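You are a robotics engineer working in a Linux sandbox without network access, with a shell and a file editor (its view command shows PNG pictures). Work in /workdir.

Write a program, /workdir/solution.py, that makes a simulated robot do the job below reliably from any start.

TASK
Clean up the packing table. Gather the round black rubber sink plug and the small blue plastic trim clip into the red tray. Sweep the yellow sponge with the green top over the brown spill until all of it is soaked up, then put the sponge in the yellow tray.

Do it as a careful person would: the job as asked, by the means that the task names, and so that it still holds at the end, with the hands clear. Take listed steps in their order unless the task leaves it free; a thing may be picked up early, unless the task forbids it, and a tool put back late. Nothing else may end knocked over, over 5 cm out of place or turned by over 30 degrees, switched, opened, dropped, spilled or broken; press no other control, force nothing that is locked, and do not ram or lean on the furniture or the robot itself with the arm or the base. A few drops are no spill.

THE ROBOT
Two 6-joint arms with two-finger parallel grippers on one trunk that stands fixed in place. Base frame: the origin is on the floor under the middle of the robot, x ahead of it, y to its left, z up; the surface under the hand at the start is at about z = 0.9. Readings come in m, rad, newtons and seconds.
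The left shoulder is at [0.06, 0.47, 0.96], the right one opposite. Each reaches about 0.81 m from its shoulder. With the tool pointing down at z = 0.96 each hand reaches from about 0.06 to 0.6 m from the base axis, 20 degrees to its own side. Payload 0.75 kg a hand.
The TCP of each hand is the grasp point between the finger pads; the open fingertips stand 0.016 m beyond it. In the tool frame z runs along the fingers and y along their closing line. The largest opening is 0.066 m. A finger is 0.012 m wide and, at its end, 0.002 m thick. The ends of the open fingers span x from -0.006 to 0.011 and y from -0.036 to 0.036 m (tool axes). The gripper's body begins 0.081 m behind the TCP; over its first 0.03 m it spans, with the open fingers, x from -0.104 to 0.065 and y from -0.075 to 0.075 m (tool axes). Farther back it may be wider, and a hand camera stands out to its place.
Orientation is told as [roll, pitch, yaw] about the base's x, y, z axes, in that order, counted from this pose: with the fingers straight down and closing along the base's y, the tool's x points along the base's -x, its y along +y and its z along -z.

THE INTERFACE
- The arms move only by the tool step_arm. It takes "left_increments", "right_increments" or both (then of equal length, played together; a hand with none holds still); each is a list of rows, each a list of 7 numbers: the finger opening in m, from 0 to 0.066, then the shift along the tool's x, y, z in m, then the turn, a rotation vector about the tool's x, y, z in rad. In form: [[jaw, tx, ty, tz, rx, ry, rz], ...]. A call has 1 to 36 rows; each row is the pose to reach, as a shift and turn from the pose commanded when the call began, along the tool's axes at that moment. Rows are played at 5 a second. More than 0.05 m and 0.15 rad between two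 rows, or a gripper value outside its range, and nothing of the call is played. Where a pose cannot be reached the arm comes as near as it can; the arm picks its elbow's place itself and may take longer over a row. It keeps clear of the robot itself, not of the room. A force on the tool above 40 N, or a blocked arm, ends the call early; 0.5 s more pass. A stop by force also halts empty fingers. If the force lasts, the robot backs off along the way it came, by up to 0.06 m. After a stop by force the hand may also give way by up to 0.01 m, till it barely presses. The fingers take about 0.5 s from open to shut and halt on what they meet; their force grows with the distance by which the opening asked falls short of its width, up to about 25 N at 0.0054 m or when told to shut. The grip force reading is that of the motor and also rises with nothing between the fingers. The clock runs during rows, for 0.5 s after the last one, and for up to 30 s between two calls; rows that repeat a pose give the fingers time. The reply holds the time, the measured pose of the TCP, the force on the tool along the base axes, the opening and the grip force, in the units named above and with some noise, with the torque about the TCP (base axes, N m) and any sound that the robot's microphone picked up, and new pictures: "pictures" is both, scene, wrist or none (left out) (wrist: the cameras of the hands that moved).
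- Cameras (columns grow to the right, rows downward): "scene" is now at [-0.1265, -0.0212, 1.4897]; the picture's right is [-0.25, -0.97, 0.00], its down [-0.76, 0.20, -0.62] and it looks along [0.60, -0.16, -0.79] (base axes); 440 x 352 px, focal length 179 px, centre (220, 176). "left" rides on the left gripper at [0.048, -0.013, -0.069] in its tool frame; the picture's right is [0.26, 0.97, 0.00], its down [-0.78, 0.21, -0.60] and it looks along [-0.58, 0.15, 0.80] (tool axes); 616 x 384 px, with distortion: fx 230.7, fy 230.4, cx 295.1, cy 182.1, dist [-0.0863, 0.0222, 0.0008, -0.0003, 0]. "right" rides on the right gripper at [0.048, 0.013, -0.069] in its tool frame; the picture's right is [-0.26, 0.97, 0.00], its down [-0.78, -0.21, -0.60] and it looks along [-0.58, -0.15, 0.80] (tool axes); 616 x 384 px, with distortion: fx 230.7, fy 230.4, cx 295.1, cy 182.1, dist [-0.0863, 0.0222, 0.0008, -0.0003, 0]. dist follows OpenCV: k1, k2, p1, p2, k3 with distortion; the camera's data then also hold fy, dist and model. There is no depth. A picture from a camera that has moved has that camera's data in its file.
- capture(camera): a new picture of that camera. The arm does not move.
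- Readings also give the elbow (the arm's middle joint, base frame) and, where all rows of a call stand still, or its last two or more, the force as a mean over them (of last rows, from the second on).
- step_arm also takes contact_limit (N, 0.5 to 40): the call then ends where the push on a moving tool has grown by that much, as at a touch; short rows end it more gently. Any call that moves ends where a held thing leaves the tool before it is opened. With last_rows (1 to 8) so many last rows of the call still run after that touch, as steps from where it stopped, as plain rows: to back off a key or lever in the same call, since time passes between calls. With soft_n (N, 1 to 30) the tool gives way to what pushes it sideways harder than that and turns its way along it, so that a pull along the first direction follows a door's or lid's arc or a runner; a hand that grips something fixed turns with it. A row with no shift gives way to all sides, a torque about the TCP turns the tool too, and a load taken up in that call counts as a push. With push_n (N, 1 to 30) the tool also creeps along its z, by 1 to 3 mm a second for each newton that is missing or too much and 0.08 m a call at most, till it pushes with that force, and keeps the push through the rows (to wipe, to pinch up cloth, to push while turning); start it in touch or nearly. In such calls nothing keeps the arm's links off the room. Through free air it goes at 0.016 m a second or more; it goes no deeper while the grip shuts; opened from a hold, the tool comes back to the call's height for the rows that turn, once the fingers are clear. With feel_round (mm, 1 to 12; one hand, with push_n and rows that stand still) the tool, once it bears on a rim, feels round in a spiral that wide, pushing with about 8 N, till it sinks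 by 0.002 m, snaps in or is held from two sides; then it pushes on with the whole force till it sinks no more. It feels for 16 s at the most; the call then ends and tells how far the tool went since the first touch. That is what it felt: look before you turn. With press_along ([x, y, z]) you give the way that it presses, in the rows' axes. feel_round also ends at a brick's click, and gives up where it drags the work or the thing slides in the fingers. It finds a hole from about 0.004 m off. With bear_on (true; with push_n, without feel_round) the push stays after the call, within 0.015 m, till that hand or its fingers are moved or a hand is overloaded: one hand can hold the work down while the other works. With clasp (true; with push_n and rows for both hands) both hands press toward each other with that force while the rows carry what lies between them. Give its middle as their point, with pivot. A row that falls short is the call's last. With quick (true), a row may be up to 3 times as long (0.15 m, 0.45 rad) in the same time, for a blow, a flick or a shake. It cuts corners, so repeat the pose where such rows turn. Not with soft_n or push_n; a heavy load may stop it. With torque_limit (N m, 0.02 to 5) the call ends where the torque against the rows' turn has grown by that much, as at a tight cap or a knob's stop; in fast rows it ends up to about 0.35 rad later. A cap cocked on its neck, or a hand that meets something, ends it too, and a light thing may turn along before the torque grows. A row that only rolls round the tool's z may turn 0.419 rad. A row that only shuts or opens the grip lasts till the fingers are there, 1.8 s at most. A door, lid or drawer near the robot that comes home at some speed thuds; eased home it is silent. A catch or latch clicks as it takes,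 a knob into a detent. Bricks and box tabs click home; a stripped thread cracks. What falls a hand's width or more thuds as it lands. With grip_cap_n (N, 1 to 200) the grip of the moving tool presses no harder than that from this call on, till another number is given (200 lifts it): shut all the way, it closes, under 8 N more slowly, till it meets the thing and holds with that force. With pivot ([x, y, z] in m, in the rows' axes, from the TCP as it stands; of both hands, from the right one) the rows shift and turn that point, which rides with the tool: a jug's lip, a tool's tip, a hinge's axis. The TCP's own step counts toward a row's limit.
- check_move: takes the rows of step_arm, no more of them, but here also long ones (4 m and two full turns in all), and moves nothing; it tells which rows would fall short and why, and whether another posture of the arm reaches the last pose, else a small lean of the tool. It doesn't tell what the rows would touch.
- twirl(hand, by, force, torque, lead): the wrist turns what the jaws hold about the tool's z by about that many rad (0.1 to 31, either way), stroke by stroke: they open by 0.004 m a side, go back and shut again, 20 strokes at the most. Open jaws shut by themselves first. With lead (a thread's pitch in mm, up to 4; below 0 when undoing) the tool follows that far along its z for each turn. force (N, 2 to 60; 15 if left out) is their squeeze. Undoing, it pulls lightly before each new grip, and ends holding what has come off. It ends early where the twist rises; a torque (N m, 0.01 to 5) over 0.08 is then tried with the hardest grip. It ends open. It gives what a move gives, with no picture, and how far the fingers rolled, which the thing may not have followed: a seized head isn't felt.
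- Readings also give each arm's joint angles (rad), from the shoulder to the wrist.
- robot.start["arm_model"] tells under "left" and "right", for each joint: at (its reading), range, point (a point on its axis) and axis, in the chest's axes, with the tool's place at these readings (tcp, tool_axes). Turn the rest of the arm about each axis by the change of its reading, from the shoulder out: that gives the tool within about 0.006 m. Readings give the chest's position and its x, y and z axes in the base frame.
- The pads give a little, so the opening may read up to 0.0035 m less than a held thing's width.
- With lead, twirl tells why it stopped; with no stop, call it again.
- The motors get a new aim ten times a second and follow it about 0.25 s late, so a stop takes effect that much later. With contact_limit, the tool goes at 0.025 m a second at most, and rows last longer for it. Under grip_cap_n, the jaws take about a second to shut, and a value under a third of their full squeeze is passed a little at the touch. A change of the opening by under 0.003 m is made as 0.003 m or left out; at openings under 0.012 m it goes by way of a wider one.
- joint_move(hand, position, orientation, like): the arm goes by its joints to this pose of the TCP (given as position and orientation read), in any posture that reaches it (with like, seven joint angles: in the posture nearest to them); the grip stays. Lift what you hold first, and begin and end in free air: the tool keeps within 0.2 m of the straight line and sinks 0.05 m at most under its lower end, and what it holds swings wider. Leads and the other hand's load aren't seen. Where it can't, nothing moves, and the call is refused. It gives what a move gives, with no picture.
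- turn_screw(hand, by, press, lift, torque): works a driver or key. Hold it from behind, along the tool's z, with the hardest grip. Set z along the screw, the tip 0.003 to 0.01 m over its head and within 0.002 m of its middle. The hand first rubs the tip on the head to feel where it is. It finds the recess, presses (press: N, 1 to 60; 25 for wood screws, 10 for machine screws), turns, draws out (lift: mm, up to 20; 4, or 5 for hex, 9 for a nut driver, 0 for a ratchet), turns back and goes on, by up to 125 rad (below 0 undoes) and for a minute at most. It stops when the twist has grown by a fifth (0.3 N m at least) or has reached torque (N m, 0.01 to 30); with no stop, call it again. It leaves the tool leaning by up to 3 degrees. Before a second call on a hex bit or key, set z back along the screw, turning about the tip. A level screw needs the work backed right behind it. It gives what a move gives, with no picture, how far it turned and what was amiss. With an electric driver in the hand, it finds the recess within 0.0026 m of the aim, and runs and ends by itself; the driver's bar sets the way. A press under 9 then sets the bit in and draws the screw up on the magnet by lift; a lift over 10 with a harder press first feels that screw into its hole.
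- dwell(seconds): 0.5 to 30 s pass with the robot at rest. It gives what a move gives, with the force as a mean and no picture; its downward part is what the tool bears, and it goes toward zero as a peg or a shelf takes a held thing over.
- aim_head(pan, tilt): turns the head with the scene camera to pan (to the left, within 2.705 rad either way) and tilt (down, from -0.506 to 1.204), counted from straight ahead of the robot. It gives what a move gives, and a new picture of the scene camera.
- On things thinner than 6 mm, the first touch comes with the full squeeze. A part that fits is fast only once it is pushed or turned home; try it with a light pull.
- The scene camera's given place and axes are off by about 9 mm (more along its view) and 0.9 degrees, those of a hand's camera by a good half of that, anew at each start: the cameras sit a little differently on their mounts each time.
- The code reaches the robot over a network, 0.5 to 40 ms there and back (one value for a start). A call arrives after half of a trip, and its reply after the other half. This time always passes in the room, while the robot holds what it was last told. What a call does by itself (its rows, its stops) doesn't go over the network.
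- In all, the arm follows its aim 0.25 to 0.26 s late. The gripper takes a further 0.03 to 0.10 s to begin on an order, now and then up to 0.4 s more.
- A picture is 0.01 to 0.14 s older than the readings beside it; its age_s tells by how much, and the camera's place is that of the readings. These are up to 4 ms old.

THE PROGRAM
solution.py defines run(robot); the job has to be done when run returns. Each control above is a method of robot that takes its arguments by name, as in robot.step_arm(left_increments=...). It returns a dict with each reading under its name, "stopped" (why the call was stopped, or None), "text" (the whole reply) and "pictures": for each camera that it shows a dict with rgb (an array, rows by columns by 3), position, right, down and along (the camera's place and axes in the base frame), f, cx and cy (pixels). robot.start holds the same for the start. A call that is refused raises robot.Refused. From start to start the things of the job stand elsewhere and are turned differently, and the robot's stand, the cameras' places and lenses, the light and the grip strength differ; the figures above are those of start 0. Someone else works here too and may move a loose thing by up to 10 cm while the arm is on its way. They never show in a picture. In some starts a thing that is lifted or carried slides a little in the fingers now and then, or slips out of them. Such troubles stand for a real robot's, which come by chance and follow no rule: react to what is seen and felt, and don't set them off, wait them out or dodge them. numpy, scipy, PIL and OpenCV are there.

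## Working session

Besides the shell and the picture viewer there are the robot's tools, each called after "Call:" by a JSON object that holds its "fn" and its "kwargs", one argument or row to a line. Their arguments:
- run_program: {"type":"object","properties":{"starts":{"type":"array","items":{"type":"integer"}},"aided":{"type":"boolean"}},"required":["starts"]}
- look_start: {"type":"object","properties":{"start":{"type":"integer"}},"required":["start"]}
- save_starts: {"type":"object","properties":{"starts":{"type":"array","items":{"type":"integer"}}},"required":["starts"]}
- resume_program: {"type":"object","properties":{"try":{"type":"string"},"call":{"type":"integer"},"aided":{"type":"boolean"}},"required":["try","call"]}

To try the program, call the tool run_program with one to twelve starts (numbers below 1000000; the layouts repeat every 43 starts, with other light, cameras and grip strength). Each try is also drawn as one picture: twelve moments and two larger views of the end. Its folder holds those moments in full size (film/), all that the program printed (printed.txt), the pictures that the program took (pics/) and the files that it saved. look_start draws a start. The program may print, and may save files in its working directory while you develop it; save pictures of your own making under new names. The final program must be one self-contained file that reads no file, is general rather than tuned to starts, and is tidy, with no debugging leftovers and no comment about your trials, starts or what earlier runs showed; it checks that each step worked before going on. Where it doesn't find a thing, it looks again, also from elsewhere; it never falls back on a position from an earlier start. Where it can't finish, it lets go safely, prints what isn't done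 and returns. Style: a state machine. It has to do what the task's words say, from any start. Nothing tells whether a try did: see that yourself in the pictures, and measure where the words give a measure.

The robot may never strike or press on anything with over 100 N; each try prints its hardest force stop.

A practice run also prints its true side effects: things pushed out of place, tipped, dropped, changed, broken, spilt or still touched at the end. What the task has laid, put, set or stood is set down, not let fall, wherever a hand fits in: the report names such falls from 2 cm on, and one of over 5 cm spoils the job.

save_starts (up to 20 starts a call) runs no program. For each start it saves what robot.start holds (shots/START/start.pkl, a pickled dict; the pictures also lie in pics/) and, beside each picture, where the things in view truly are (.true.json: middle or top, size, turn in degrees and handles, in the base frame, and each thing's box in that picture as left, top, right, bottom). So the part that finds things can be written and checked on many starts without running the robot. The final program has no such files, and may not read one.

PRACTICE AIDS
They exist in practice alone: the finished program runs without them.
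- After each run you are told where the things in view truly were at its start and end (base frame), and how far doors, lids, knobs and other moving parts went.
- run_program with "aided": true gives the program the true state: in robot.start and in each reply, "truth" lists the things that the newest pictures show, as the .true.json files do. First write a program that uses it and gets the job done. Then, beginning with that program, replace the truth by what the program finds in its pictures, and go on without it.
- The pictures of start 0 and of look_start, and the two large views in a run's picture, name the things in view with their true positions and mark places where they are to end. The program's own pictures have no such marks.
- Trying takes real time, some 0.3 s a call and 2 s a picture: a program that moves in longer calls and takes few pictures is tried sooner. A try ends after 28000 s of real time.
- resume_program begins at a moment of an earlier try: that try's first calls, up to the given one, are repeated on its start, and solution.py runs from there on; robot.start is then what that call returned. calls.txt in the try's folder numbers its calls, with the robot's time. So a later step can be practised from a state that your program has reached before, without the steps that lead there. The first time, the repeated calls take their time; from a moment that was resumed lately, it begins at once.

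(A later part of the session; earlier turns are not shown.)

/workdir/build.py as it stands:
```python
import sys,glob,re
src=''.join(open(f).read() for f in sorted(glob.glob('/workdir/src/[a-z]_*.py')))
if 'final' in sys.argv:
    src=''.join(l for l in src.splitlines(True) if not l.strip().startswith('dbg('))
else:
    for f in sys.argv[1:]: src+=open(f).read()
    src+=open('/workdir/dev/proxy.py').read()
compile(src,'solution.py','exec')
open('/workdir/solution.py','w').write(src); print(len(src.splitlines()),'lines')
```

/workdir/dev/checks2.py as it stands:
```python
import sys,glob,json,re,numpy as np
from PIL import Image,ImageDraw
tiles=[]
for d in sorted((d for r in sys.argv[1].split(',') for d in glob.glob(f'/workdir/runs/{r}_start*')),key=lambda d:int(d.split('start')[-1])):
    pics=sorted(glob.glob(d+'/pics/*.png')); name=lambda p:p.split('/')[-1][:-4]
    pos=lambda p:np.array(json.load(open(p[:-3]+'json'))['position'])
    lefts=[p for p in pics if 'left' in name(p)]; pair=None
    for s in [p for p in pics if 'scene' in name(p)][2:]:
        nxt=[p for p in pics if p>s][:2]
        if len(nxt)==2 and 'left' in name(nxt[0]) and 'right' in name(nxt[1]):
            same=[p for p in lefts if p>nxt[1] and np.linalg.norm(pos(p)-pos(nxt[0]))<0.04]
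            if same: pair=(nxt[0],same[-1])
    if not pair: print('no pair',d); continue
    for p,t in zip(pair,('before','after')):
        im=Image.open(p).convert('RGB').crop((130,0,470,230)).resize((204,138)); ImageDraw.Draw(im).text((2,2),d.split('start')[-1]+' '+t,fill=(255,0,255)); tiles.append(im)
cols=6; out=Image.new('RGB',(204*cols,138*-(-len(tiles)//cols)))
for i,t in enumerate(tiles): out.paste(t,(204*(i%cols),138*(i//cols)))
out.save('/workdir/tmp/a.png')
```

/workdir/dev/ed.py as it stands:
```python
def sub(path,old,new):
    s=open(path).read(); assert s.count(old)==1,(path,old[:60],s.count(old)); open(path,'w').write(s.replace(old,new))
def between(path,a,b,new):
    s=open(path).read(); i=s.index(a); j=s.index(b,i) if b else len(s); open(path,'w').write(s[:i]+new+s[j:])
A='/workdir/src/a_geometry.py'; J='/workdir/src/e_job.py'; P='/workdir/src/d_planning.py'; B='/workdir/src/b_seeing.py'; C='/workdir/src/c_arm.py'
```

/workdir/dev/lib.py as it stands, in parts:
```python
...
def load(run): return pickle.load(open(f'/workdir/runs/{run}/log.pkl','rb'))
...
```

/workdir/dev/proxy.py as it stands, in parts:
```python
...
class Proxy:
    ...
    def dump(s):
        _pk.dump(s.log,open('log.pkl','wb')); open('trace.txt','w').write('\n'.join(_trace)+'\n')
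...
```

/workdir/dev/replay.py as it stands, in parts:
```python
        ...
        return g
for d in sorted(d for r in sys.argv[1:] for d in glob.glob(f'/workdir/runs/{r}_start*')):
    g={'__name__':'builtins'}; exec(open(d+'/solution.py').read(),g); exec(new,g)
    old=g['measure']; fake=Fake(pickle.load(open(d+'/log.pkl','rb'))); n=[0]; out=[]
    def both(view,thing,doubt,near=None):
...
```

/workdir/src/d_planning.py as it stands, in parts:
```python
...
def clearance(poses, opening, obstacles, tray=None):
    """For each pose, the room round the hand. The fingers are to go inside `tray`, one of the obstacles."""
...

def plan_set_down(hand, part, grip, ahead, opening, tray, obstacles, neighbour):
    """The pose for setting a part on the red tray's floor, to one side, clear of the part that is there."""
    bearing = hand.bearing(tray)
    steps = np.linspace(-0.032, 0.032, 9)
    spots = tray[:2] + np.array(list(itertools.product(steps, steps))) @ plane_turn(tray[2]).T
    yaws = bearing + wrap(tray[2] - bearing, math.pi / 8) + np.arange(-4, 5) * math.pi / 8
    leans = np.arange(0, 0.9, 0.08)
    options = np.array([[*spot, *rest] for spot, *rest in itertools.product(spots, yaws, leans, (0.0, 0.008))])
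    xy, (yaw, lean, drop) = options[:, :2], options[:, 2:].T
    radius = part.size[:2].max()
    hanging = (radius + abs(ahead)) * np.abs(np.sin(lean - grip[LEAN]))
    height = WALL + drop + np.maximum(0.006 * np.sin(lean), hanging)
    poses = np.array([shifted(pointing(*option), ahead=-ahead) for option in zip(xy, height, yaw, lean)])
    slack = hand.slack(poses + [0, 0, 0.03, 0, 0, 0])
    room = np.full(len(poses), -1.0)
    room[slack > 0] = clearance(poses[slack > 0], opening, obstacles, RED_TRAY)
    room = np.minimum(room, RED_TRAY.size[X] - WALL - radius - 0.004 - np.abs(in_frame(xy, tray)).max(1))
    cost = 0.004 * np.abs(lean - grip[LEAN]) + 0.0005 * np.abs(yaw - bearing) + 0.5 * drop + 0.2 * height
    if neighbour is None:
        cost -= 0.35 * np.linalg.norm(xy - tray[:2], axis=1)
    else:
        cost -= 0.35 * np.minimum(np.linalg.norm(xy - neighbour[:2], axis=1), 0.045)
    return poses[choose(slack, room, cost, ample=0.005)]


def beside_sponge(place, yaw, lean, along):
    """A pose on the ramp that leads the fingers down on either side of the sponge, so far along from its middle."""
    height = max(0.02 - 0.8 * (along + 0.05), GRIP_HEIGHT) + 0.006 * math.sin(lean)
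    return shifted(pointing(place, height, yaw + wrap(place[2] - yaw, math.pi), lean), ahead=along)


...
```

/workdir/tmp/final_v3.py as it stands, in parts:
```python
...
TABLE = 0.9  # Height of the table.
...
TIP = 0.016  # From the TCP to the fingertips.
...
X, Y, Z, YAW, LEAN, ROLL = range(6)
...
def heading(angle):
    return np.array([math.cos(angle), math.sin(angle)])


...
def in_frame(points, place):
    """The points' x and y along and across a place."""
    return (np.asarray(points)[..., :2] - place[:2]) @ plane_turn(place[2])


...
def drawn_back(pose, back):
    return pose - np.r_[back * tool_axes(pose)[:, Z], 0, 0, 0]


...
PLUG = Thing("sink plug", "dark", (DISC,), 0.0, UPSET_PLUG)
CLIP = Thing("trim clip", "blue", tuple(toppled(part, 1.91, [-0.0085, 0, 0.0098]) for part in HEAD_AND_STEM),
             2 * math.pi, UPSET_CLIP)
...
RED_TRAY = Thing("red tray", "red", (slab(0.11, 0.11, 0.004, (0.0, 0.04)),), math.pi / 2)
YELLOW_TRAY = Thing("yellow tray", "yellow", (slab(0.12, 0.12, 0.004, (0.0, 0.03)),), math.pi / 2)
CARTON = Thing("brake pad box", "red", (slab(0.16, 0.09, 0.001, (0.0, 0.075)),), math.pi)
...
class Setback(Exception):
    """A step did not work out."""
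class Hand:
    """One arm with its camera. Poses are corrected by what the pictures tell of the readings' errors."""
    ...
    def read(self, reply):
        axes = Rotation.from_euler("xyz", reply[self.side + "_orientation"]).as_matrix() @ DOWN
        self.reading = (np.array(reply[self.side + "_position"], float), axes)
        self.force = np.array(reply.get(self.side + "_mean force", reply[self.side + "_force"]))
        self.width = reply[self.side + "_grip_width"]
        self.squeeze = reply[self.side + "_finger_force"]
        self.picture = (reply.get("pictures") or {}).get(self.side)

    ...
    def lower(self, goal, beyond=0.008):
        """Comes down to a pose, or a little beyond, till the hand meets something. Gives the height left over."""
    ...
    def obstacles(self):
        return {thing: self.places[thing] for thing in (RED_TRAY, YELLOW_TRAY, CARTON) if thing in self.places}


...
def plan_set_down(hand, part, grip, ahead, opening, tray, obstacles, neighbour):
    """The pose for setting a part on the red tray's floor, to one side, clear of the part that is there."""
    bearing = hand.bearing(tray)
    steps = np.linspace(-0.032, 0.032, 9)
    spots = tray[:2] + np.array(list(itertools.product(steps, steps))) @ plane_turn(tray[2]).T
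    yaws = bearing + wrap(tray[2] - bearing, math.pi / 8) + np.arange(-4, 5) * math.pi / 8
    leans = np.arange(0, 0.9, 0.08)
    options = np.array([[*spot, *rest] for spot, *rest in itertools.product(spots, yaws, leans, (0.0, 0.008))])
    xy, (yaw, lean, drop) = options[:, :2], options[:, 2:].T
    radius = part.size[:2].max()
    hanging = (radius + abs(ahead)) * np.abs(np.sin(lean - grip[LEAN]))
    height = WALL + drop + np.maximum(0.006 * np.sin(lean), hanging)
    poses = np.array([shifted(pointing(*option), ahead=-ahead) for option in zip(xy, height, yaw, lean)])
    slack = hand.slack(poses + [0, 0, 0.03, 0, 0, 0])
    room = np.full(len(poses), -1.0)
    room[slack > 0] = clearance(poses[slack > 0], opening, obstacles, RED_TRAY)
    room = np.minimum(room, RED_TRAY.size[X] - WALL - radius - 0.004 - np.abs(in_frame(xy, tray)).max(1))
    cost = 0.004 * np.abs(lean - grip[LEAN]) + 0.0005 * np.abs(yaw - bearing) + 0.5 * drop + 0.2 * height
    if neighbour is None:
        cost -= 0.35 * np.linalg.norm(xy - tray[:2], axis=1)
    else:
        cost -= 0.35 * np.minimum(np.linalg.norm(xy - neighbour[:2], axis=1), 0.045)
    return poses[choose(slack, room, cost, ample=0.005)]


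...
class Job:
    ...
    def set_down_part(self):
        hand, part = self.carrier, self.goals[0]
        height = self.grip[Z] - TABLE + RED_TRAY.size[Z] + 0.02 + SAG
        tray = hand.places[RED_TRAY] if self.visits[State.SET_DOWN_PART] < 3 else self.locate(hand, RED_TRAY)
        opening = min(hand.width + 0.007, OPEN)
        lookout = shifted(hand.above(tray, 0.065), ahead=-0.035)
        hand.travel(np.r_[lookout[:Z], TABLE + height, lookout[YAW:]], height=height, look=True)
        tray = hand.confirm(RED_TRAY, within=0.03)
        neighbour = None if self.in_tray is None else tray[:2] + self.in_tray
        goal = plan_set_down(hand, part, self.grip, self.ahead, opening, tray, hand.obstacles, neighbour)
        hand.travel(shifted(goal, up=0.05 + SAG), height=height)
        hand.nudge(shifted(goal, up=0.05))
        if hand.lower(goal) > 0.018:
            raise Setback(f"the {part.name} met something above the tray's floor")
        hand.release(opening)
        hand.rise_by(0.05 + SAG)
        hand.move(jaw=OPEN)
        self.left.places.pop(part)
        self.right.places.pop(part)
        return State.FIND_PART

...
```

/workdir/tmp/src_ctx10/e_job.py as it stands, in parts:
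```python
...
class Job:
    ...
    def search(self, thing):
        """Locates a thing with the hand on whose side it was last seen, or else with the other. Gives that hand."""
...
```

```bash
cd /workdir; cat > dev/leftover.py <<'E'
import glob,re,numpy as np
rows=[]
for f in sorted(glob.glob('/workdir/runs/0[3-9]*_start*/trace.txt')):
    state=None; part=None; w0=w=None; room=None; lean=None
    for l in open(f):
        m=re.match(r'STATE (\w+)',l)
        if m:
            if m[1]=='SET_DOWN_PART' and state!='SET_DOWN_PART': w0=w; glean=lean
            state=m[1]
        m=re.match(r'\s+see (sink plug|trim clip)',l)
        if m: part=m[1]
        m=re.search(r' o=\[(.*?)\].* w=(\S+)',l)
        if m: w=float(m[2]); lean=float(m[1].split(',')[1])
        m=re.search(r'choose.*room (\S+)',l)
        if m: room=float(m[1])
        m=re.match(r'\s+lowered, off \[(.*?)\]',l)
        if m and state=='SET_DOWN_PART': rows.append((float(m[1].split()[2])*1000,f.split('/')[-2],part,w0,w,room,glean,lean))
for p in ('sink plug','trim clip'):
    R=[r for r in rows if r[2]==p]; d=np.array([r[0] for r in R]); print(p,len(d),np.percentile(d,[0,10,50,75,90,95,99,100]).round(1))
    for r in sorted(R,reverse=True)[:10]: print('  %.1f'%r[0],*r[1:])
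    print('  width changed',[(r[1],round(r[0],1),r[3],r[4]) for r in R if r[3] and abs(r[3]-r[4])>0.004])
    print('  room',np.percentile([r[5] for r in R],[0,10,25,50,75,100]))
E
python3 dev/leftover.py
```

```text
sink plug 157 [-7.7 -3.2  3.2  5.2  7.3  8.9 28.9 32.1]
  32.1 070_start388 sink plug 0.0438 0.0438 0.0005 -0.031 -0.737
  28.9 056_start223 sink plug 0.0439 0.0438 -0.0008 -0.627 -0.574
  28.9 037_start44 sink plug 0.0436 0.0433 -0.0035 -0.213 -0.801
  26.5 031_start47 sink plug 0.0438 0.0438 -0.0039 -0.104 -0.918
  11.4 050_start22 sink plug 0.0438 0.044 -0.0008 -0.59 -0.644
  11.2 050_start89 sink plug 0.0437 0.0437 -0.0007 -0.606 -0.704
  9.8 041_start93 sink plug 0.0437 0.0437 0.0014 -0.08 -0.594
  9.2 068_start373 sink plug 0.044 0.044 0.0024 -0.269 -0.429
  8.8 058_start258 sink plug 0.0439 0.0435 -0.0006 -0.454 -0.618
  8.2 070_start390 sink plug 0.044 0.0436 0.0017 -0.533 -0.527
  width changed []
  room [-0.0049 -0.0008  0.0005  0.0032  0.0047  0.081 ]
trim clip 152 [-1.6  1.2  4.1  5.4  7.   7.5  8.7  9.3]
  9.3 037_start44 trim clip 0.0211 0.0209 0.0052 -0.309 -0.461
  8.8 066_start365 trim clip 0.0192 0.019 0.0069 0.021 -0.087
  8.6 070_start385 trim clip 0.0177 0.0175 0.0022 -0.002 -0.644
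  8.3 059_start258 trim clip 0.0204 0.0204 0.0057 -0.384 -0.309
  8.2 058_start258 trim clip 0.0201 0.0197 0.005 0.012 -0.013
  7.7 068_start376 trim clip 0.0216 0.0205 0.0002 -0.087 -0.724
  7.7 031_start47 trim clip 0.0201 0.0201 -0.0064 0.042 -0.788
  7.6 043_start21 trim clip 0.0204 0.0204 0.0052 0.028 -0.01
  7.5 070_start381 trim clip 0.0205 0.0205 0.0062 0.072 0.021
  7.5 064_start342 trim clip 0.0205 0.0198 0.0004 0.01 -0.637
  width changed [('069_start377', 2.4, 0.0199, 0.0109)]
  room [-0.0064   0.00376  0.005    0.00585  0.0063   0.0768 ]
```

```bash
cd /workdir; sed -n 17,52p runs/073_start409/calls.txt | tr '\n' ';'; cat > solution.py <<'E'
def run(robot):
    s = robot.start
    print(s["t"], s["left_position"], s["left_orientation"], s.get("left_mean force", s["left_force"]), s["left_grip_width"], s["left_finger_force"])
E
```

```text
17 36.5 s step_arm;18 41.4 s step_arm;19 42.3 s step_arm;20 43.5 s step_arm;21 44.6 s step_arm;22 45.8 s step_arm;23 47.1 s step_arm;24 47.8 s step_arm;25 49.0 s step_arm;26 50.1 s step_arm;27 51.5 s step_arm;28 52.4 s step_arm;29 53.6 s step_arm;30 56.5 s step_arm;31 61.0 s step_arm;32 61.9 s step_arm;33 63.1 s step_arm;34 64.2 s step_arm;35 65.4 s step_arm;36 66.5 s step_arm;37 67.7 s step_arm;38 68.8 s step_arm;39 69.8 s step_arm;40 70.9 s step_arm;41 73.7 s step_arm;42 75.7 s step_arm;43 80.2 s step_arm;44 81.2 s step_arm;45 82.3 s step_arm;46 83.5 s step_arm;47 84.6 s step_arm;48 85.8 s step_arm;49 86.9 s step_arm;50 87.9 s step_arm;51 89.0 s step_arm;52 91.8 s step_arm;
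```

Call:
{"fn": "resume_program", "kwargs": {
  "try": "073_start409",
  "call": 27
}}

```text
start 409: the program ran to its end; ended at 51 s after 0 calls; force stops 0; side effects: sink plug is still touched; picture: runs/075_start409/film.png
truly, at the start (base frame, m): trim clip middle [0.366, 0.198, 0.909], turned -159.0 degrees; parts tray middle [0.423, 0.079, 0.92], turned -157.0 degrees; sink plug middle [0.655, 0.194, 0.91], turned 164.0 degrees; sponge middle [0.448, -0.155, 0.916]; parts tray middle [0.637, -0.135, 0.915], turned 11.0 degrees; brake pad box middle [0.43, -0.4, 0.937], turned -86.0 degrees
truly, at the end (base frame, m): trim clip middle [0.366, 0.198, 0.909], turned -159.0 degrees; parts tray middle [0.424, 0.081, 0.92], turned -156.0 degrees; sink plug middle [0.46, 0.07, 0.914], turned 167.0 degrees; sponge middle [0.448, -0.155, 0.916]; parts tray middle [0.637, -0.135, 0.915], turned 11.0 degrees; fuel filter box middle [0.43, -0.58, 0.97], turned -98.0 degrees; brake pad box middle [0.43, -0.4, 0.937], turned -86.0 degrees; oil filter box middle [0.499, 0.086, 0.532], turned -88.0 degrees; oil filter box middle [0.496, -0.016, 0.532], turned -88.0 degrees; marker pen middle [0.851, 0.214, 0.909], turned 55.0 degrees; oil filter box middle [0.497, 0.186, 0.532], turned -92.0 degrees; parts tray middle [0.42, -0.8, 0.93], turned -90.0 degrees
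51.5 [0.4608, 0.0723, 0.9348] [0.028, -0.632, -0.382] [-4.09, 4.15, 10.7] 0.0099 10.8
```

Call:
{"fn": "resume_program", "kwargs": {
  "try": "073_start409",
  "call": 30
}}

```text
start 409: the program ran to its end; ended at 57 s after 0 calls; force stops 0; side effects: sink plug is still touched; picture: runs/076_start409/film.png
truly, at the start (base frame, m): trim clip middle [0.366, 0.198, 0.909], turned -159.0 degrees; parts tray middle [0.423, 0.079, 0.92], turned -157.0 degrees; sink plug middle [0.655, 0.194, 0.91], turned 164.0 degrees; sponge middle [0.448, -0.155, 0.916]; parts tray middle [0.637, -0.135, 0.915], turned 11.0 degrees; brake pad box middle [0.43, -0.4, 0.937], turned -86.0 degrees
truly, at the end (base frame, m): parts tray middle [0.421, 0.085, 0.92], turned -156.0 degrees; sink plug middle [0.391, 0.119, 0.992], turned 143.0 degrees; sponge middle [0.448, -0.155, 0.916]; parts tray middle [0.637, -0.135, 0.915], turned 11.0 degrees; fuel filter box middle [0.43, -0.58, 0.97], turned -98.0 degrees; brake pad box middle [0.43, -0.4, 0.937], turned -86.0 degrees; parts tray middle [0.42, -0.8, 0.93], turned -90.0 degrees
56.5 [0.4015, 0.1169, 1.01] [0.01, -0.019, -0.8] [-15.7, 15.32, -8.06] 0.0099 10.8
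```

```bash
cd /workdir; cp tmp/final_v3.py solution.py; cat > dev/replay2.py <<'E'
import sys,glob,pickle,re,io,contextlib,numpy as np
src=open('/workdir/src/d_planning.py').read(); src=src[src.index('def plan_set_down('):src.index('def beside_sponge')]
class Fake:
    class Refused(Exception): pass
    def __init__(s,log): s.log=log; s.k=0; s.start=log[0][2]
    def __getattr__(s,n):
        def g(**k):
            s.k+=1
            if s.k>=len(s.log) or s.log[s.k][0]!=n: raise KeyboardInterrupt
            return s.log[s.k][2]
        return g
cases=[]
for d in sorted(d for r in sys.argv[2:] for d in glob.glob(f'/workdir/runs/{r}_start*')):
    g={'__name__':'builtins'}; exec(open(d+'/solution.py').read(),g)
    old=g['plan_set_down']; fake=Fake(pickle.load(open(d+'/log.pkl','rb')))
    def both(hand,part,grip,ahead,opening,tray,obstacles,neighbour):
        h={k:getattr(hand,k) for k in 'side shoulder upper_arm forearm length twist rise'.split()}
        cases.append((d.split('/')[-1],h,part.name,grip,ahead,opening,tray,{t.name:p for t,p in obstacles.items()},neighbour))
        if part.name=='trim clip': raise KeyboardInterrupt
        return old(hand,part,grip,ahead,opening,tray,obstacles,neighbour)
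    g['plan_set_down']=both
    try:
        with contextlib.redirect_stdout(io.StringIO()): g['_main'](fake)
    except KeyboardInterrupt: pass
pickle.dump(cases,open(sys.argv[1],'wb')); print(len(cases))
E
(OMP_NUM_THREADS=1 python3 dev/replay2.py tmp/sd1.pkl 070 066 074 > tmp/r1.txt 2>&1 &) ; OMP_NUM_THREADS=1 timeout 570 python3 dev/replay2.py tmp/sd2.pkl 068 065 064; sleep 5; cat tmp/r1.txt
cat > dev/sdplans.py <<'E'
import pickle,glob,numpy as np
def dbg(*a): pass
S=''.join(open(f).read() for f in sorted(glob.glob('/workdir/src/[abcd]_*.py'))); exec(S)
f=S[S.index('def plan_set_down('):S.index('def beside_sponge')]
cases=sum((pickle.load(open(f'/workdir/tmp/sd{k}.pkl','rb')) for k in (1,2)),[])
T={t.name:t for t in (PLUG,CLIP,RED_TRAY,YELLOW_TRAY,CARTON)}
for label,code in (('0.004',f),('0.008',f.replace('radius - 0.004','radius - 0.008')),('0.011',f.replace('radius - 0.004','radius - 0.011'))):
    exec(code); out=[]
    for name,h,part,grip,ahead,opening,tray,obs,nb in cases:
        if part!='sink plug': continue
        hand=Hand.__new__(Hand); hand.__dict__.update(h); obs={T[k]:v for k,v in obs.items()}
        p=plan_set_down(hand,T[part],grip,ahead,opening,tray,obs,nb)
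        tips=drawn_back(p,-TIP)[:3]; c=tips[:2]+ahead*heading(p[YAW])
        out.append((0.052-0.0235-np.abs(in_frame(c,tray)).max(),clearance(p[None],opening,obs,RED_TRAY)[0],tips[Z]-TABLE,abs(p[LEAN]-grip[LEAN]),np.linalg.norm(c-tray[:2])))
    out=np.array(out); print(label,len(out))
    for k,n in enumerate(('plug-wall','hand room','height','dlean','off centre')): print('   ',n,np.percentile(out[:,k],[0,10,25,50,75,90,100]).round(4))
E
python3 dev/sdplans.py
```

```text
72
51
0.004 62
    plug-wall [0.0045 0.0045 0.0045 0.0125 0.0125 0.0125 0.0125]
    hand room [-0.0008 -0.0007  0.0015  0.0027  0.0047  0.0052  0.0053]
    height [0.0043 0.0058 0.0066 0.0115 0.013  0.0165 0.0244]
    dlean [0.009  0.0451 0.0818 0.3349 0.4004 0.5453 0.7214]
    off centre [0.016  0.0226 0.0226 0.0226 0.0339 0.0339 0.0339]
0.008 62
    plug-wall [0.0125 0.0125 0.0125 0.0125 0.0125 0.0125 0.0125]
    hand room [-0.0007  0.0017  0.0019  0.0028  0.0046  0.0052  0.0053]
    height [0.0043 0.0058 0.0061 0.0116 0.0122 0.0145 0.0244]
    dlean [0.0127 0.0775 0.1132 0.344  0.3976 0.4347 0.7214]
    off centre [0.016  0.0226 0.0226 0.0226 0.0226 0.0226 0.0226]
0.011 62
    plug-wall [0.0125 0.0125 0.0125 0.0125 0.0125 0.0205 0.0205]
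    hand room [-0.0007  0.0015  0.0018  0.0024  0.0042  0.0052  0.0061]
    height [0.003  0.0054 0.0058 0.0081 0.0121 0.0151 0.0244]
    dlean [1.000e-04 3.100e-02 9.330e-02 1.884e-01 3.628e-01 5.324e-01 7.214e-01]
    off centre [0.0113 0.0113 0.0226 0.0226 0.0226 0.0226 0.0226]
```

```bash
cd /workdir; cat >> dev/sdplans.py <<'E'
for label,code in (('0.004',f),('0.008',f.replace('radius - 0.004','radius - 0.008'))):
    exec(code); out=[]
    for name,h,part,grip,ahead,opening,tray,obs,nb in cases:
        if part=='sink plug': continue
        hand=Hand.__new__(Hand); hand.__dict__.update(h); obs={T[k]:v for k,v in obs.items()}
        p=plan_set_down(hand,T[part],grip,ahead,opening,tray,obs,nb)
        tips=drawn_back(p,-TIP)[:3]; c=tips[:2]+ahead*heading(p[YAW])
        out.append((0.052-np.abs(in_frame(c,tray)).max(),clearance(p[None],opening,obs,RED_TRAY)[0],tips[Z]-TABLE,np.linalg.norm(c-nb[:2])))
    out=np.array(out); print('clip',label,len(out))
    for k,n in enumerate(('centre-wall','hand room','height','from plug')): print('   ',n,np.percentile(out[:,k],[0,10,25,50,75,90,100]).round(4))
E
python3 dev/sdplans.py | tail -10
python3 - <<'E'
exec(open('/workdir/dev/ed.py').read())
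sub(P,"WALL - radius - 0.004 -","WALL - radius - 0.008 -")
sub(J,"""        if hand.lower(goal) > 0.018:
            raise Setback(f"the {part.name} met something above the tray's floor")
""","""        left_over = hand.lower(goal)
        by_knob = part is PLUG and hand.width < 0.03  # It has slid down in the fingers, and so hangs lower.
        if left_over > (0.032 if by_knob else 0.018):
            raise Setback(f"the {part.name} met something above the tray's floor")
""")
E
python3 build.py final; python3 dev/lint.py | grep -v "\[\]"; cp solution.py tmp/final_v4.py; diff tmp/final_v3.py solution.py; python3 dev/checks2.py 073
```

```text
clip 0.004 61
    centre-wall [0.02  0.028 0.028 0.036 0.036 0.044 0.052]
    hand room [-0.0003  0.002   0.0049  0.0059  0.0063  0.0069  0.0086]
    height [0.003  0.003  0.003  0.0032 0.0058 0.0092 0.0187]
    from plug [0.0329 0.0413 0.044  0.046  0.0484 0.0497 0.0547]
clip 0.008 61
    centre-wall [0.028 0.028 0.028 0.036 0.036 0.044 0.052]
    hand room [-0.0003  0.002   0.0049  0.0059  0.0063  0.0069  0.0086]
    height [0.003  0.003  0.003  0.0032 0.0058 0.0092 0.0187]
    from plug [0.0329 0.0412 0.0438 0.046  0.0484 0.0497 0.0547]
1543 lines
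unused top ['run']
stored never read set()
849c849
<     room = np.minimum(room, RED_TRAY.size[X] - WALL - radius - 0.004 - np.abs(in_frame(xy, tray)).max(1))
---
>     room = np.minimum(room, RED_TRAY.size[X] - WALL - radius - 0.008 - np.abs(in_frame(xy, tray)).max(1))
1289c1289,1291
<         if hand.lower(goal) > 0.018:
---
>         left_over = hand.lower(goal)
>         by_knob = part is PLUG and hand.width < 0.03  # It has slid down in the fingers, and so hangs lower.
>         if left_over > (0.032 if by_knob else 0.018):
```

View /workdir/tmp/a.png

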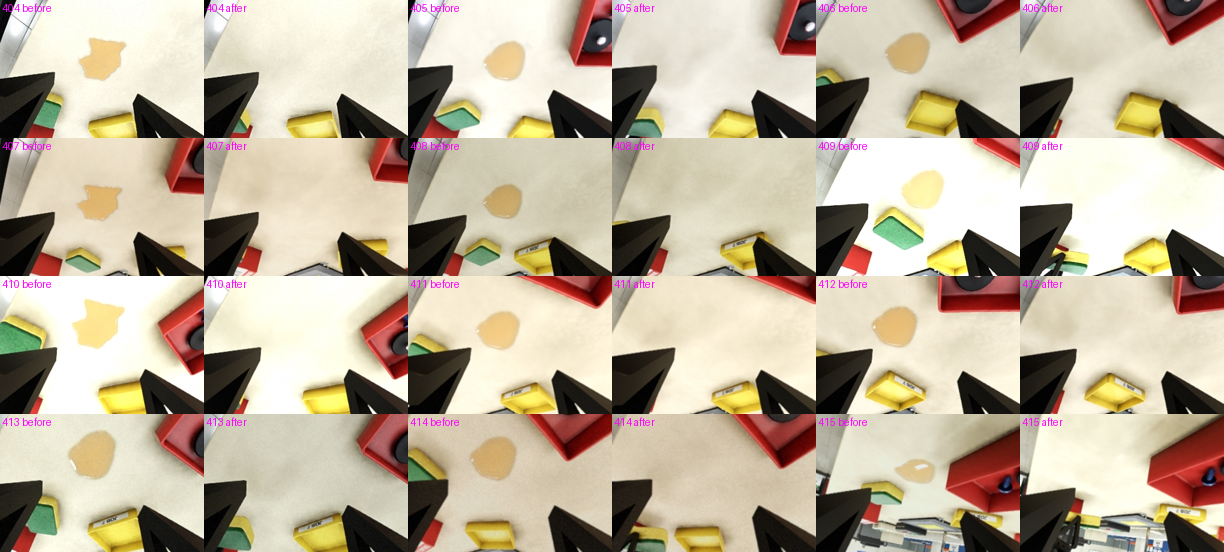

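Call:
{"fn": "run_program", "kwargs": {
  "starts": [416,417,418,419,420,421,422,423,424,425,426,427]
}}

```text
start 416: the program ran to its end; ended at 295 s after 157 calls; force stops 0; side effects: none; picture: runs/077_start416/film.png
truly, at the start (base frame, m): trim clip middle [0.384, 0.239, 0.909], turned 73.0 degrees; parts tray middle [0.41, 0.031, 0.92], turned 170.0 degrees; sink plug middle [0.562, 0.122, 0.91], turned 87.0 degrees; sponge middle [0.411, -0.287, 0.916]; parts tray middle [0.6, -0.174, 0.915], turned -83.0 degrees; brake pad box middle [0.38, -0.45, 0.937], turned -86.0 degrees
truly, at the end (base frame, m): trim clip middle [0.389, 0.043, 0.913], turned 173.0 degrees; parts tray middle [0.412, 0.034, 0.92], turned 168.0 degrees; sink plug middle [0.429, 0.011, 0.914], turned 122.0 degrees; sponge middle [0.603, -0.173, 0.92]; parts tray middle [0.6, -0.174, 0.915], turned -83.0 degrees; brake pad box middle [0.38, -0.45, 0.937], turned -86.0 degrees; fuel filter box middle [0.38, -0.63, 0.97], turned -98.0 degrees
truly, parts that move: top packing table drawer slides from 0 (shut) to 336 (open) mm: 0 at the start, 0 to 0 on the way, 0 at the end; second packing table drawer slides from 0 (shut) to 336 (open) mm: 0 at the start, 0 to 0 on the way, 0 at the end
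PICK_PART: the sink plug is not where it was
SET_DOWN_PART: the trim clip slipped out of the fingers
The job is done.

start 417: the program ran to its end; ended at 275 s after 153 calls; force stops 0; side effects: none; picture: runs/077_start417/film.png
truly, at the start (base frame, m): parts tray middle [0.404, 0.085, 0.92], turned -24.0 degrees; sink plug middle [0.691, 0.277, 0.91], turned -131.0 degrees; sponge middle [0.334, -0.215, 0.916]; parts tray middle [0.661, -0.062, 0.915], turned -58.0 degrees; brake pad box middle [0.43, -0.4, 0.937], turned -86.0 degrees
truly, at the end (base frame, m): trim clip middle [0.39, 0.095, 0.913], turned 165.0 degrees; parts tray middle [0.41, 0.087, 0.92], turned -24.0 degrees; sink plug middle [0.419, 0.065, 0.914], turned 179.0 degrees; sponge middle [0.666, -0.06, 0.92]; parts tray middle [0.661, -0.062, 0.915], turned -58.0 degrees; fuel filter box middle [0.43, -0.58, 0.97], turned -98.0 degrees; brake pad box middle [0.43, -0.4, 0.937], turned -86.0 degrees; parts tray middle [0.42, -0.8, 0.93], turned -90.0 degrees
truly, parts that move: top packing table drawer slides from 0 (shut) to 336 (open) mm: 0 at the start, 0 to 0 on the way, 0 at the end; second packing table drawer slides from 0 (shut) to 336 (open) mm: 0 at the start, 0 to 0 on the way, 0 at the end
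The job is done.

start 418: the program ran to its end; ended at 290 s after 170 calls; force stops 0; side effects: none; picture: runs/077_start418/film.png
truly, at the start (base frame, m): trim clip middle [0.445, 0.239, 0.909], turned 156.0 degrees; parts tray middle [0.547, 0.018, 0.92], turned 15.0 degrees; sink plug middle [0.53, 0.232, 0.91], turned 170.0 degrees; sponge middle [0.496, -0.258, 0.916]; parts tray middle [0.654, -0.143, 0.915], turned -27.0 degrees; brake pad box middle [0.43, -0.4, 0.937], turned -86.0 degrees
truly, at the end (base frame, m): trim clip middle [0.539, 0.029, 0.913], turned 107.0 degrees; parts tray middle [0.547, 0.024, 0.92], turned 18.0 degrees; sink plug middle [0.574, 0.007, 0.914], turned 143.0 degrees; sponge middle [0.657, -0.144, 0.92]; parts tray middle [0.654, -0.143, 0.915], turned -27.0 degrees; fuel filter box middle [0.43, -0.58, 0.97], turned -98.0 degrees; brake pad box middle [0.43, -0.4, 0.937], turned -86.0 degrees; parts tray middle [0.42, -0.8, 0.93], turned -90.0 degrees
truly, parts that move: top packing table drawer slides from 0 (shut) to 336 (open) mm: 0 at the start, 0 to 0 on the way, 0 at the end; scanner clear key slides from 0 (shut) to 4 (open) mm: -0 at the start, -0 to -0 on the way, -0 at the end; second packing table drawer slides from 0 (shut) to 336 (open) mm: 0 at the start, 0 to 0 on the way, 0 at the end
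The job is done.

start 419: the program ran to its end; ended at 270 s after 151 calls; force stops 0; side effects: none; picture: runs/077_start419/film.png
truly, at the start (base frame, m): trim clip middle [0.357, 0.131, 0.909], turned -132.0 degrees; parts tray middle [0.488, -0.023, 0.92], turned -179.0 degrees; sink plug middle [0.584, 0.175, 0.91], turned 58.0 degrees; sponge middle [0.358, -0.223, 0.916]; parts tray middle [0.66, -0.186, 0.915], turned 0.0 degrees; brake pad box middle [0.38, -0.45, 0.937], turned -86.0 degrees
truly, at the end (base frame, m): trim clip middle [0.487, -0.001, 0.912], turned -85.0 degrees; parts tray middle [0.491, -0.015, 0.92], turned -177.0 degrees; sink plug middle [0.508, -0.037, 0.914], turned 25.0 degrees; sponge middle [0.66, -0.187, 0.92]; parts tray middle [0.66, -0.186, 0.915], turned 0.0 degrees; brake pad box middle [0.38, -0.45, 0.937], turned -86.0 degrees; fuel filter box middle [0.38, -0.63, 0.97], turned -98.0 degrees
truly, parts that move: top packing table drawer slides from 0 (shut) to 336 (open) mm: 0 at the start, 0 to 0 on the way, 0 at the end; second packing table drawer slides from 0 (shut) to 336 (open) mm: 0 at the start, 0 to 0 on the way, 0 at the end; scanner clear key slides from 0 (shut) to 4 (open) mm: -0 at the start, -0 to -0 on the way, -0 at the end
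The job is done.

start 420: the program ran to its end; ended at 288 s after 161 calls; force stops 0; side effects: none; picture: runs/077_start420/film.png
truly, at the start (base frame, m): trim clip middle [0.299, 0.245, 0.909], turned 65.0 degrees; parts tray middle [0.412, 0.266, 0.92], turned -97.0 degrees; sink plug middle [0.672, 0.252, 0.91], turned -129.0 degrees; sponge middle [0.381, -0.195, 0.916]; parts tray middle [0.58, -0.118, 0.917], turned -96.0 degrees; fuel filter box middle [0.38, -0.53, 0.97], turned -98.0 degrees; brake pad box middle [0.38, -0.35, 0.937], turned -86.0 degrees; parts tray middle [0.37, -0.75, 0.93], turned -90.0 degrees
truly, at the end (base frame, m): trim clip middle [0.385, 0.273, 0.913], turned -179.0 degrees; parts tray middle [0.413, 0.265, 0.92], turned -96.0 degrees; sink plug middle [0.426, 0.249, 0.914], turned -160.0 degrees; sponge middle [0.58, -0.115, 0.922]; parts tray middle [0.58, -0.118, 0.917], turned -96.0 degrees; fuel filter box middle [0.38, -0.53, 0.97], turned -98.0 degrees; brake pad box middle [0.38, -0.35, 0.937], turned -86.0 degrees; parts tray middle [0.37, -0.75, 0.93], turned -90.0 degrees
truly, parts that move: top packing table drawer slides from 0 (shut) to 336 (open) mm: 0 at the start, 0 to 0 on the way, 0 at the end; scanner clear key slides from 0 (shut) to 4 (open) mm: -0 at the start, -0 to -0 on the way, -0 at the end; second packing table drawer slides from 0 (shut) to 336 (open) mm: 0 at the start, 0 to 0 on the way, 0 at the end
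The job is done.

start 421: the program ran to its end; ended at 293 s after 171 calls; force stops 0; side effects: none; picture: runs/077_start421/film.png
truly, at the start (base frame, m): parts tray middle [0.349, 0.093, 0.92], turned 67.0 degrees; sink plug middle [0.584, 0.188, 0.91], turned -32.0 degrees; sponge middle [0.293, -0.179, 0.916]; parts tray middle [0.519, -0.181, 0.915], turned -93.0 degrees; brake pad box middle [0.38, -0.4, 0.937], turned -86.0 degrees
truly, at the end (base frame, m): trim clip middle [0.331, 0.103, 0.913], turned -28.0 degrees; parts tray middle [0.355, 0.095, 0.92], turned 66.0 degrees; sink plug middle [0.362, 0.072, 0.914], turned -75.0 degrees; sponge middle [0.517, -0.178, 0.92]; parts tray middle [0.519, -0.181, 0.915], turned -93.0 degrees; fuel filter box middle [0.38, -0.58, 0.97], turned -98.0 degrees; brake pad box middle [0.38, -0.4, 0.937], turned -86.0 degrees; parts tray middle [0.37, -0.8, 0.93], turned -90.0 degrees
truly, parts that move: top packing table drawer slides from 0 (shut) to 336 (open) mm: 0 at the start, 0 to 0 on the way, 0 at the end; scanner clear key slides from 0 (shut) to 4 (open) mm: -0 at the start, -0 to -0 on the way, -0 at the end; second packing table drawer slides from 0 (shut) to 336 (open) mm: 0 at the start, 0 to 0 on the way, 0 at the end
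PICK_PART: the trim clip is not where it was
The job is done.

start 422: the program ran to its end; ended at 270 s after 161 calls; force stops 0; side effects: none; picture: runs/077_start422/film.png
truly, at the start (base frame, m): trim clip middle [0.447, 0.26, 0.909], turned -55.0 degrees; parts tray middle [0.47, 0.025, 0.92], turned -100.0 degrees; sink plug middle [0.528, 0.168, 0.91], turned 153.0 degrees; sponge middle [0.337, -0.236, 0.916]; parts tray middle [0.587, -0.204, 0.915], turned 81.0 degrees; brake pad box middle [0.43, -0.45, 0.937], turned -86.0 degrees
truly, at the end (base frame, m): trim clip middle [0.462, 0.032, 0.913], turned -10.0 degrees; parts tray middle [0.474, 0.024, 0.92], turned -99.0 degrees; sink plug middle [0.493, 0.001, 0.914], turned 137.0 degrees; sponge middle [0.587, -0.2, 0.92]; parts tray middle [0.587, -0.204, 0.915], turned 81.0 degrees; brake pad box middle [0.43, -0.45, 0.937], turned -86.0 degrees; fuel filter box middle [0.43, -0.63, 0.97], turned -98.0 degrees
truly, parts that move: top packing table drawer slides from 0 (shut) to 336 (open) mm: 0 at the start, 0 to 0 on the way, 0 at the end; second packing table drawer slides from 0 (shut) to 336 (open) mm: 0 at the start, 0 to 0 on the way, 0 at the end
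The job is done.

start 423: the program ran to its end; ended at 289 s after 165 calls; force stops 0; side effects: none; picture: runs/077_start423/film.png
truly, at the start (base frame, m): trim clip middle [0.515, 0.37, 0.909], turned 167.0 degrees; parts tray middle [0.399, 0.143, 0.92], turned 71.0 degrees; sink plug middle [0.702, 0.27, 0.91], turned 37.0 degrees; sponge middle [0.496, -0.196, 0.916]; parts tray middle [0.571, -0.054, 0.915], turned 166.0 degrees; brake pad box middle [0.43, -0.35, 0.937], turned -86.0 degrees
truly, at the end (base frame, m): trim clip middle [0.398, 0.173, 0.913], turned 90.0 degrees; parts tray middle [0.398, 0.145, 0.92], turned 71.0 degrees; sink plug middle [0.4, 0.129, 0.914], turned -7.0 degrees; sponge middle [0.574, -0.054, 0.92]; parts tray middle [0.571, -0.054, 0.915], turned 166.0 degrees; fuel filter box middle [0.43, -0.53, 0.97], turned -98.0 degrees; brake pad box middle [0.43, -0.35, 0.937], turned -86.0 degrees; parts tray middle [0.42, -0.75, 0.93], turned -90.0 degrees
truly, parts that move: top packing table drawer slides from 0 (shut) to 336 (open) mm: 0 at the start, 0 to 0 on the way, 0 at the end; scanner clear key slides from 0 (shut) to 4 (open) mm: -0 at the start, -0 to -0 on the way, -0 at the end; second packing table drawer slides from 0 (shut) to 336 (open) mm: 0 at the start, 0 to 0 on the way, 0 at the end
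The job is done.

start 424: the program ran to its end; ended at 288 s after 161 calls; force stops 0; side effects: none; picture: runs/077_start424/film.png
truly, at the start (base frame, m): trim clip middle [0.266, 0.105, 0.909], turned 52.0 degrees; parts tray middle [0.413, 0.03, 0.92], turned 97.0 degrees; sink plug middle [0.448, 0.176, 0.91], turned 90.0 degrees; sponge middle [0.378, -0.299, 0.916]; parts tray middle [0.566, -0.132, 0.915], turned 82.0 degrees; brake pad box middle [0.38, -0.45, 0.937], turned -86.0 degrees
truly, at the end (base frame, m): trim clip middle [0.411, 0.057, 0.913], turned 101.0 degrees; parts tray middle [0.411, 0.035, 0.92], turned 98.0 degrees; sink plug middle [0.43, 0.019, 0.914], turned 84.0 degrees; sponge middle [0.568, -0.131, 0.92]; parts tray middle [0.566, -0.132, 0.915], turned 82.0 degrees; brake pad box middle [0.38, -0.45, 0.937], turned -86.0 degrees; fuel filter box middle [0.38, -0.63, 0.97], turned -98.0 degrees
truly, parts that move: top packing table drawer slides from 0 (shut) to 336 (open) mm: 0 at the start, 0 to 0 on the way, 0 at the end; scanner clear key slides from 0 (shut) to 4 (open) mm: -0 at the start, -0 to -0 on the way, -0 at the end; second packing table drawer slides from 0 (shut) to 336 (open) mm: 0 at the start, 0 to 0 on the way, 0 at the end
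The job is done.

start 425: the program ran to its end; ended at 269 s after 152 calls; force stops 0; side effects: none; picture: runs/077_start425/film.png
truly, at the start (base frame, m): trim clip middle [0.339, 0.298, 0.909], turned 84.0 degrees; parts tray middle [0.321, 0.141, 0.92], turned 12.0 degrees; sink plug middle [0.563, 0.221, 0.91], turned 111.0 degrees; sponge middle [0.305, -0.153, 0.916]; parts tray middle [0.515, -0.116, 0.915], turned -42.0 degrees; brake pad box middle [0.38, -0.35, 0.937], turned -86.0 degrees
truly, at the end (base frame, m): trim clip middle [0.322, 0.165, 0.913], turned 102.0 degrees; parts tray middle [0.318, 0.141, 0.92], turned 12.0 degrees; sink plug middle [0.324, 0.12, 0.914], turned 58.0 degrees; sponge middle [0.577, -0.107, 0.92]; parts tray middle [0.572, -0.106, 0.915], turned -41.0 degrees; fuel filter box middle [0.38, -0.53, 0.97], turned -98.0 degrees; brake pad box middle [0.38, -0.35, 0.937], turned -86.0 degrees; parts tray middle [0.37, -0.75, 0.93], turned -90.0 degrees
truly, parts that move: top packing table drawer slides from 0 (shut) to 336 (open) mm: 0 at the start, 0 to 0 on the way, 0 at the end; second packing table drawer slides from 0 (shut) to 336 (open) mm: 0 at the start, 0 to 0 on the way, 0 at the end
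STOW_SPONGE: the yellow tray is no longer under the sponge
The job is done.

start 426: the program ran to its end; ended at 283 s after 163 calls; force stops 0; side effects: none; picture: runs/077_start426/film.png
truly, at the start (base frame, m): trim clip middle [0.362, 0.194, 0.909], turned 67.0 degrees; parts tray middle [0.362, 0.021, 0.92], turned 159.0 degrees; sink plug middle [0.613, 0.011, 0.91], turned 56.0 degrees; sponge middle [0.431, -0.292, 0.916]; parts tray middle [0.623, -0.203, 0.915], turned -75.0 degrees; brake pad box middle [0.38, -0.45, 0.937], turned -86.0 degrees
truly, at the end (base frame, m): trim clip middle [0.342, 0.036, 0.913], turned 161.0 degrees; parts tray middle [0.364, 0.022, 0.92], turned 159.0 degrees; sink plug middle [0.374, 0.008, 0.914], turned 31.0 degrees; sponge middle [0.626, -0.205, 0.92]; parts tray middle [0.623, -0.203, 0.915], turned -75.0 degrees; brake pad box middle [0.38, -0.45, 0.937], turned -86.0 degrees; fuel filter box middle [0.38, -0.63, 0.97], turned -98.0 degrees
truly, parts that move: top packing table drawer slides from 0 (shut) to 336 (open) mm: 0 at the start, 0 to 0 on the way, 0 at the end; scanner clear key slides from 0 (shut) to 4 (open) mm: -0 at the start, -0 to -0 on the way, -0 at the end; second packing table drawer slides from 0 (shut) to 336 (open) mm: 0 at the start, 0 to 0 on the way, 0 at the end
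The job is done.

start 427: the program ran to its end; ended at 271 s after 163 calls; force stops 0; side effects: none; picture: runs/077_start427/film.png
truly, at the start (base frame, m): trim clip middle [0.378, 0.293, 0.909], turned 176.0 degrees; parts tray middle [0.367, 0.086, 0.92], turned 12.0 degrees; sink plug middle [0.58, 0.087, 0.91], turned -142.0 degrees; sponge middle [0.294, -0.191, 0.916]; parts tray middle [0.583, -0.155, 0.915], turned 3.0 degrees; brake pad box middle [0.38, -0.4, 0.937], turned -86.0 degrees
truly, at the end (base frame, m): trim clip middle [0.365, 0.113, 0.913], turned 98.0 degrees; parts tray middle [0.367, 0.087, 0.92], turned 12.0 degrees; sink plug middle [0.385, 0.074, 0.914], turned -139.0 degrees; sponge middle [0.585, -0.153, 0.92]; parts tray middle [0.583, -0.155, 0.915], turned 3.0 degrees; fuel filter box middle [0.38, -0.58, 0.97], turned -98.0 degrees; brake pad box middle [0.38, -0.4, 0.937], turned -86.0 degrees; parts tray middle [0.37, -0.8, 0.93], turned -90.0 degrees
truly, parts that move: top packing table drawer slides from 0 (shut) to 336 (open) mm: 0 at the start, 0 to 0 on the way, 0 at the end; scanner clear key slides from 0 (shut) to 4 (open) mm: -0 at the start, -0 to -0 on the way, -0 at the end; second packing table drawer slides from 0 (shut) to 336 (open) mm: 0 at the start, 0 to 0 on the way, 0 at the end
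The job is done.
```

```bash
cd /workdir; python3 dev/checks2.py 077
```

```text
(no output)
```

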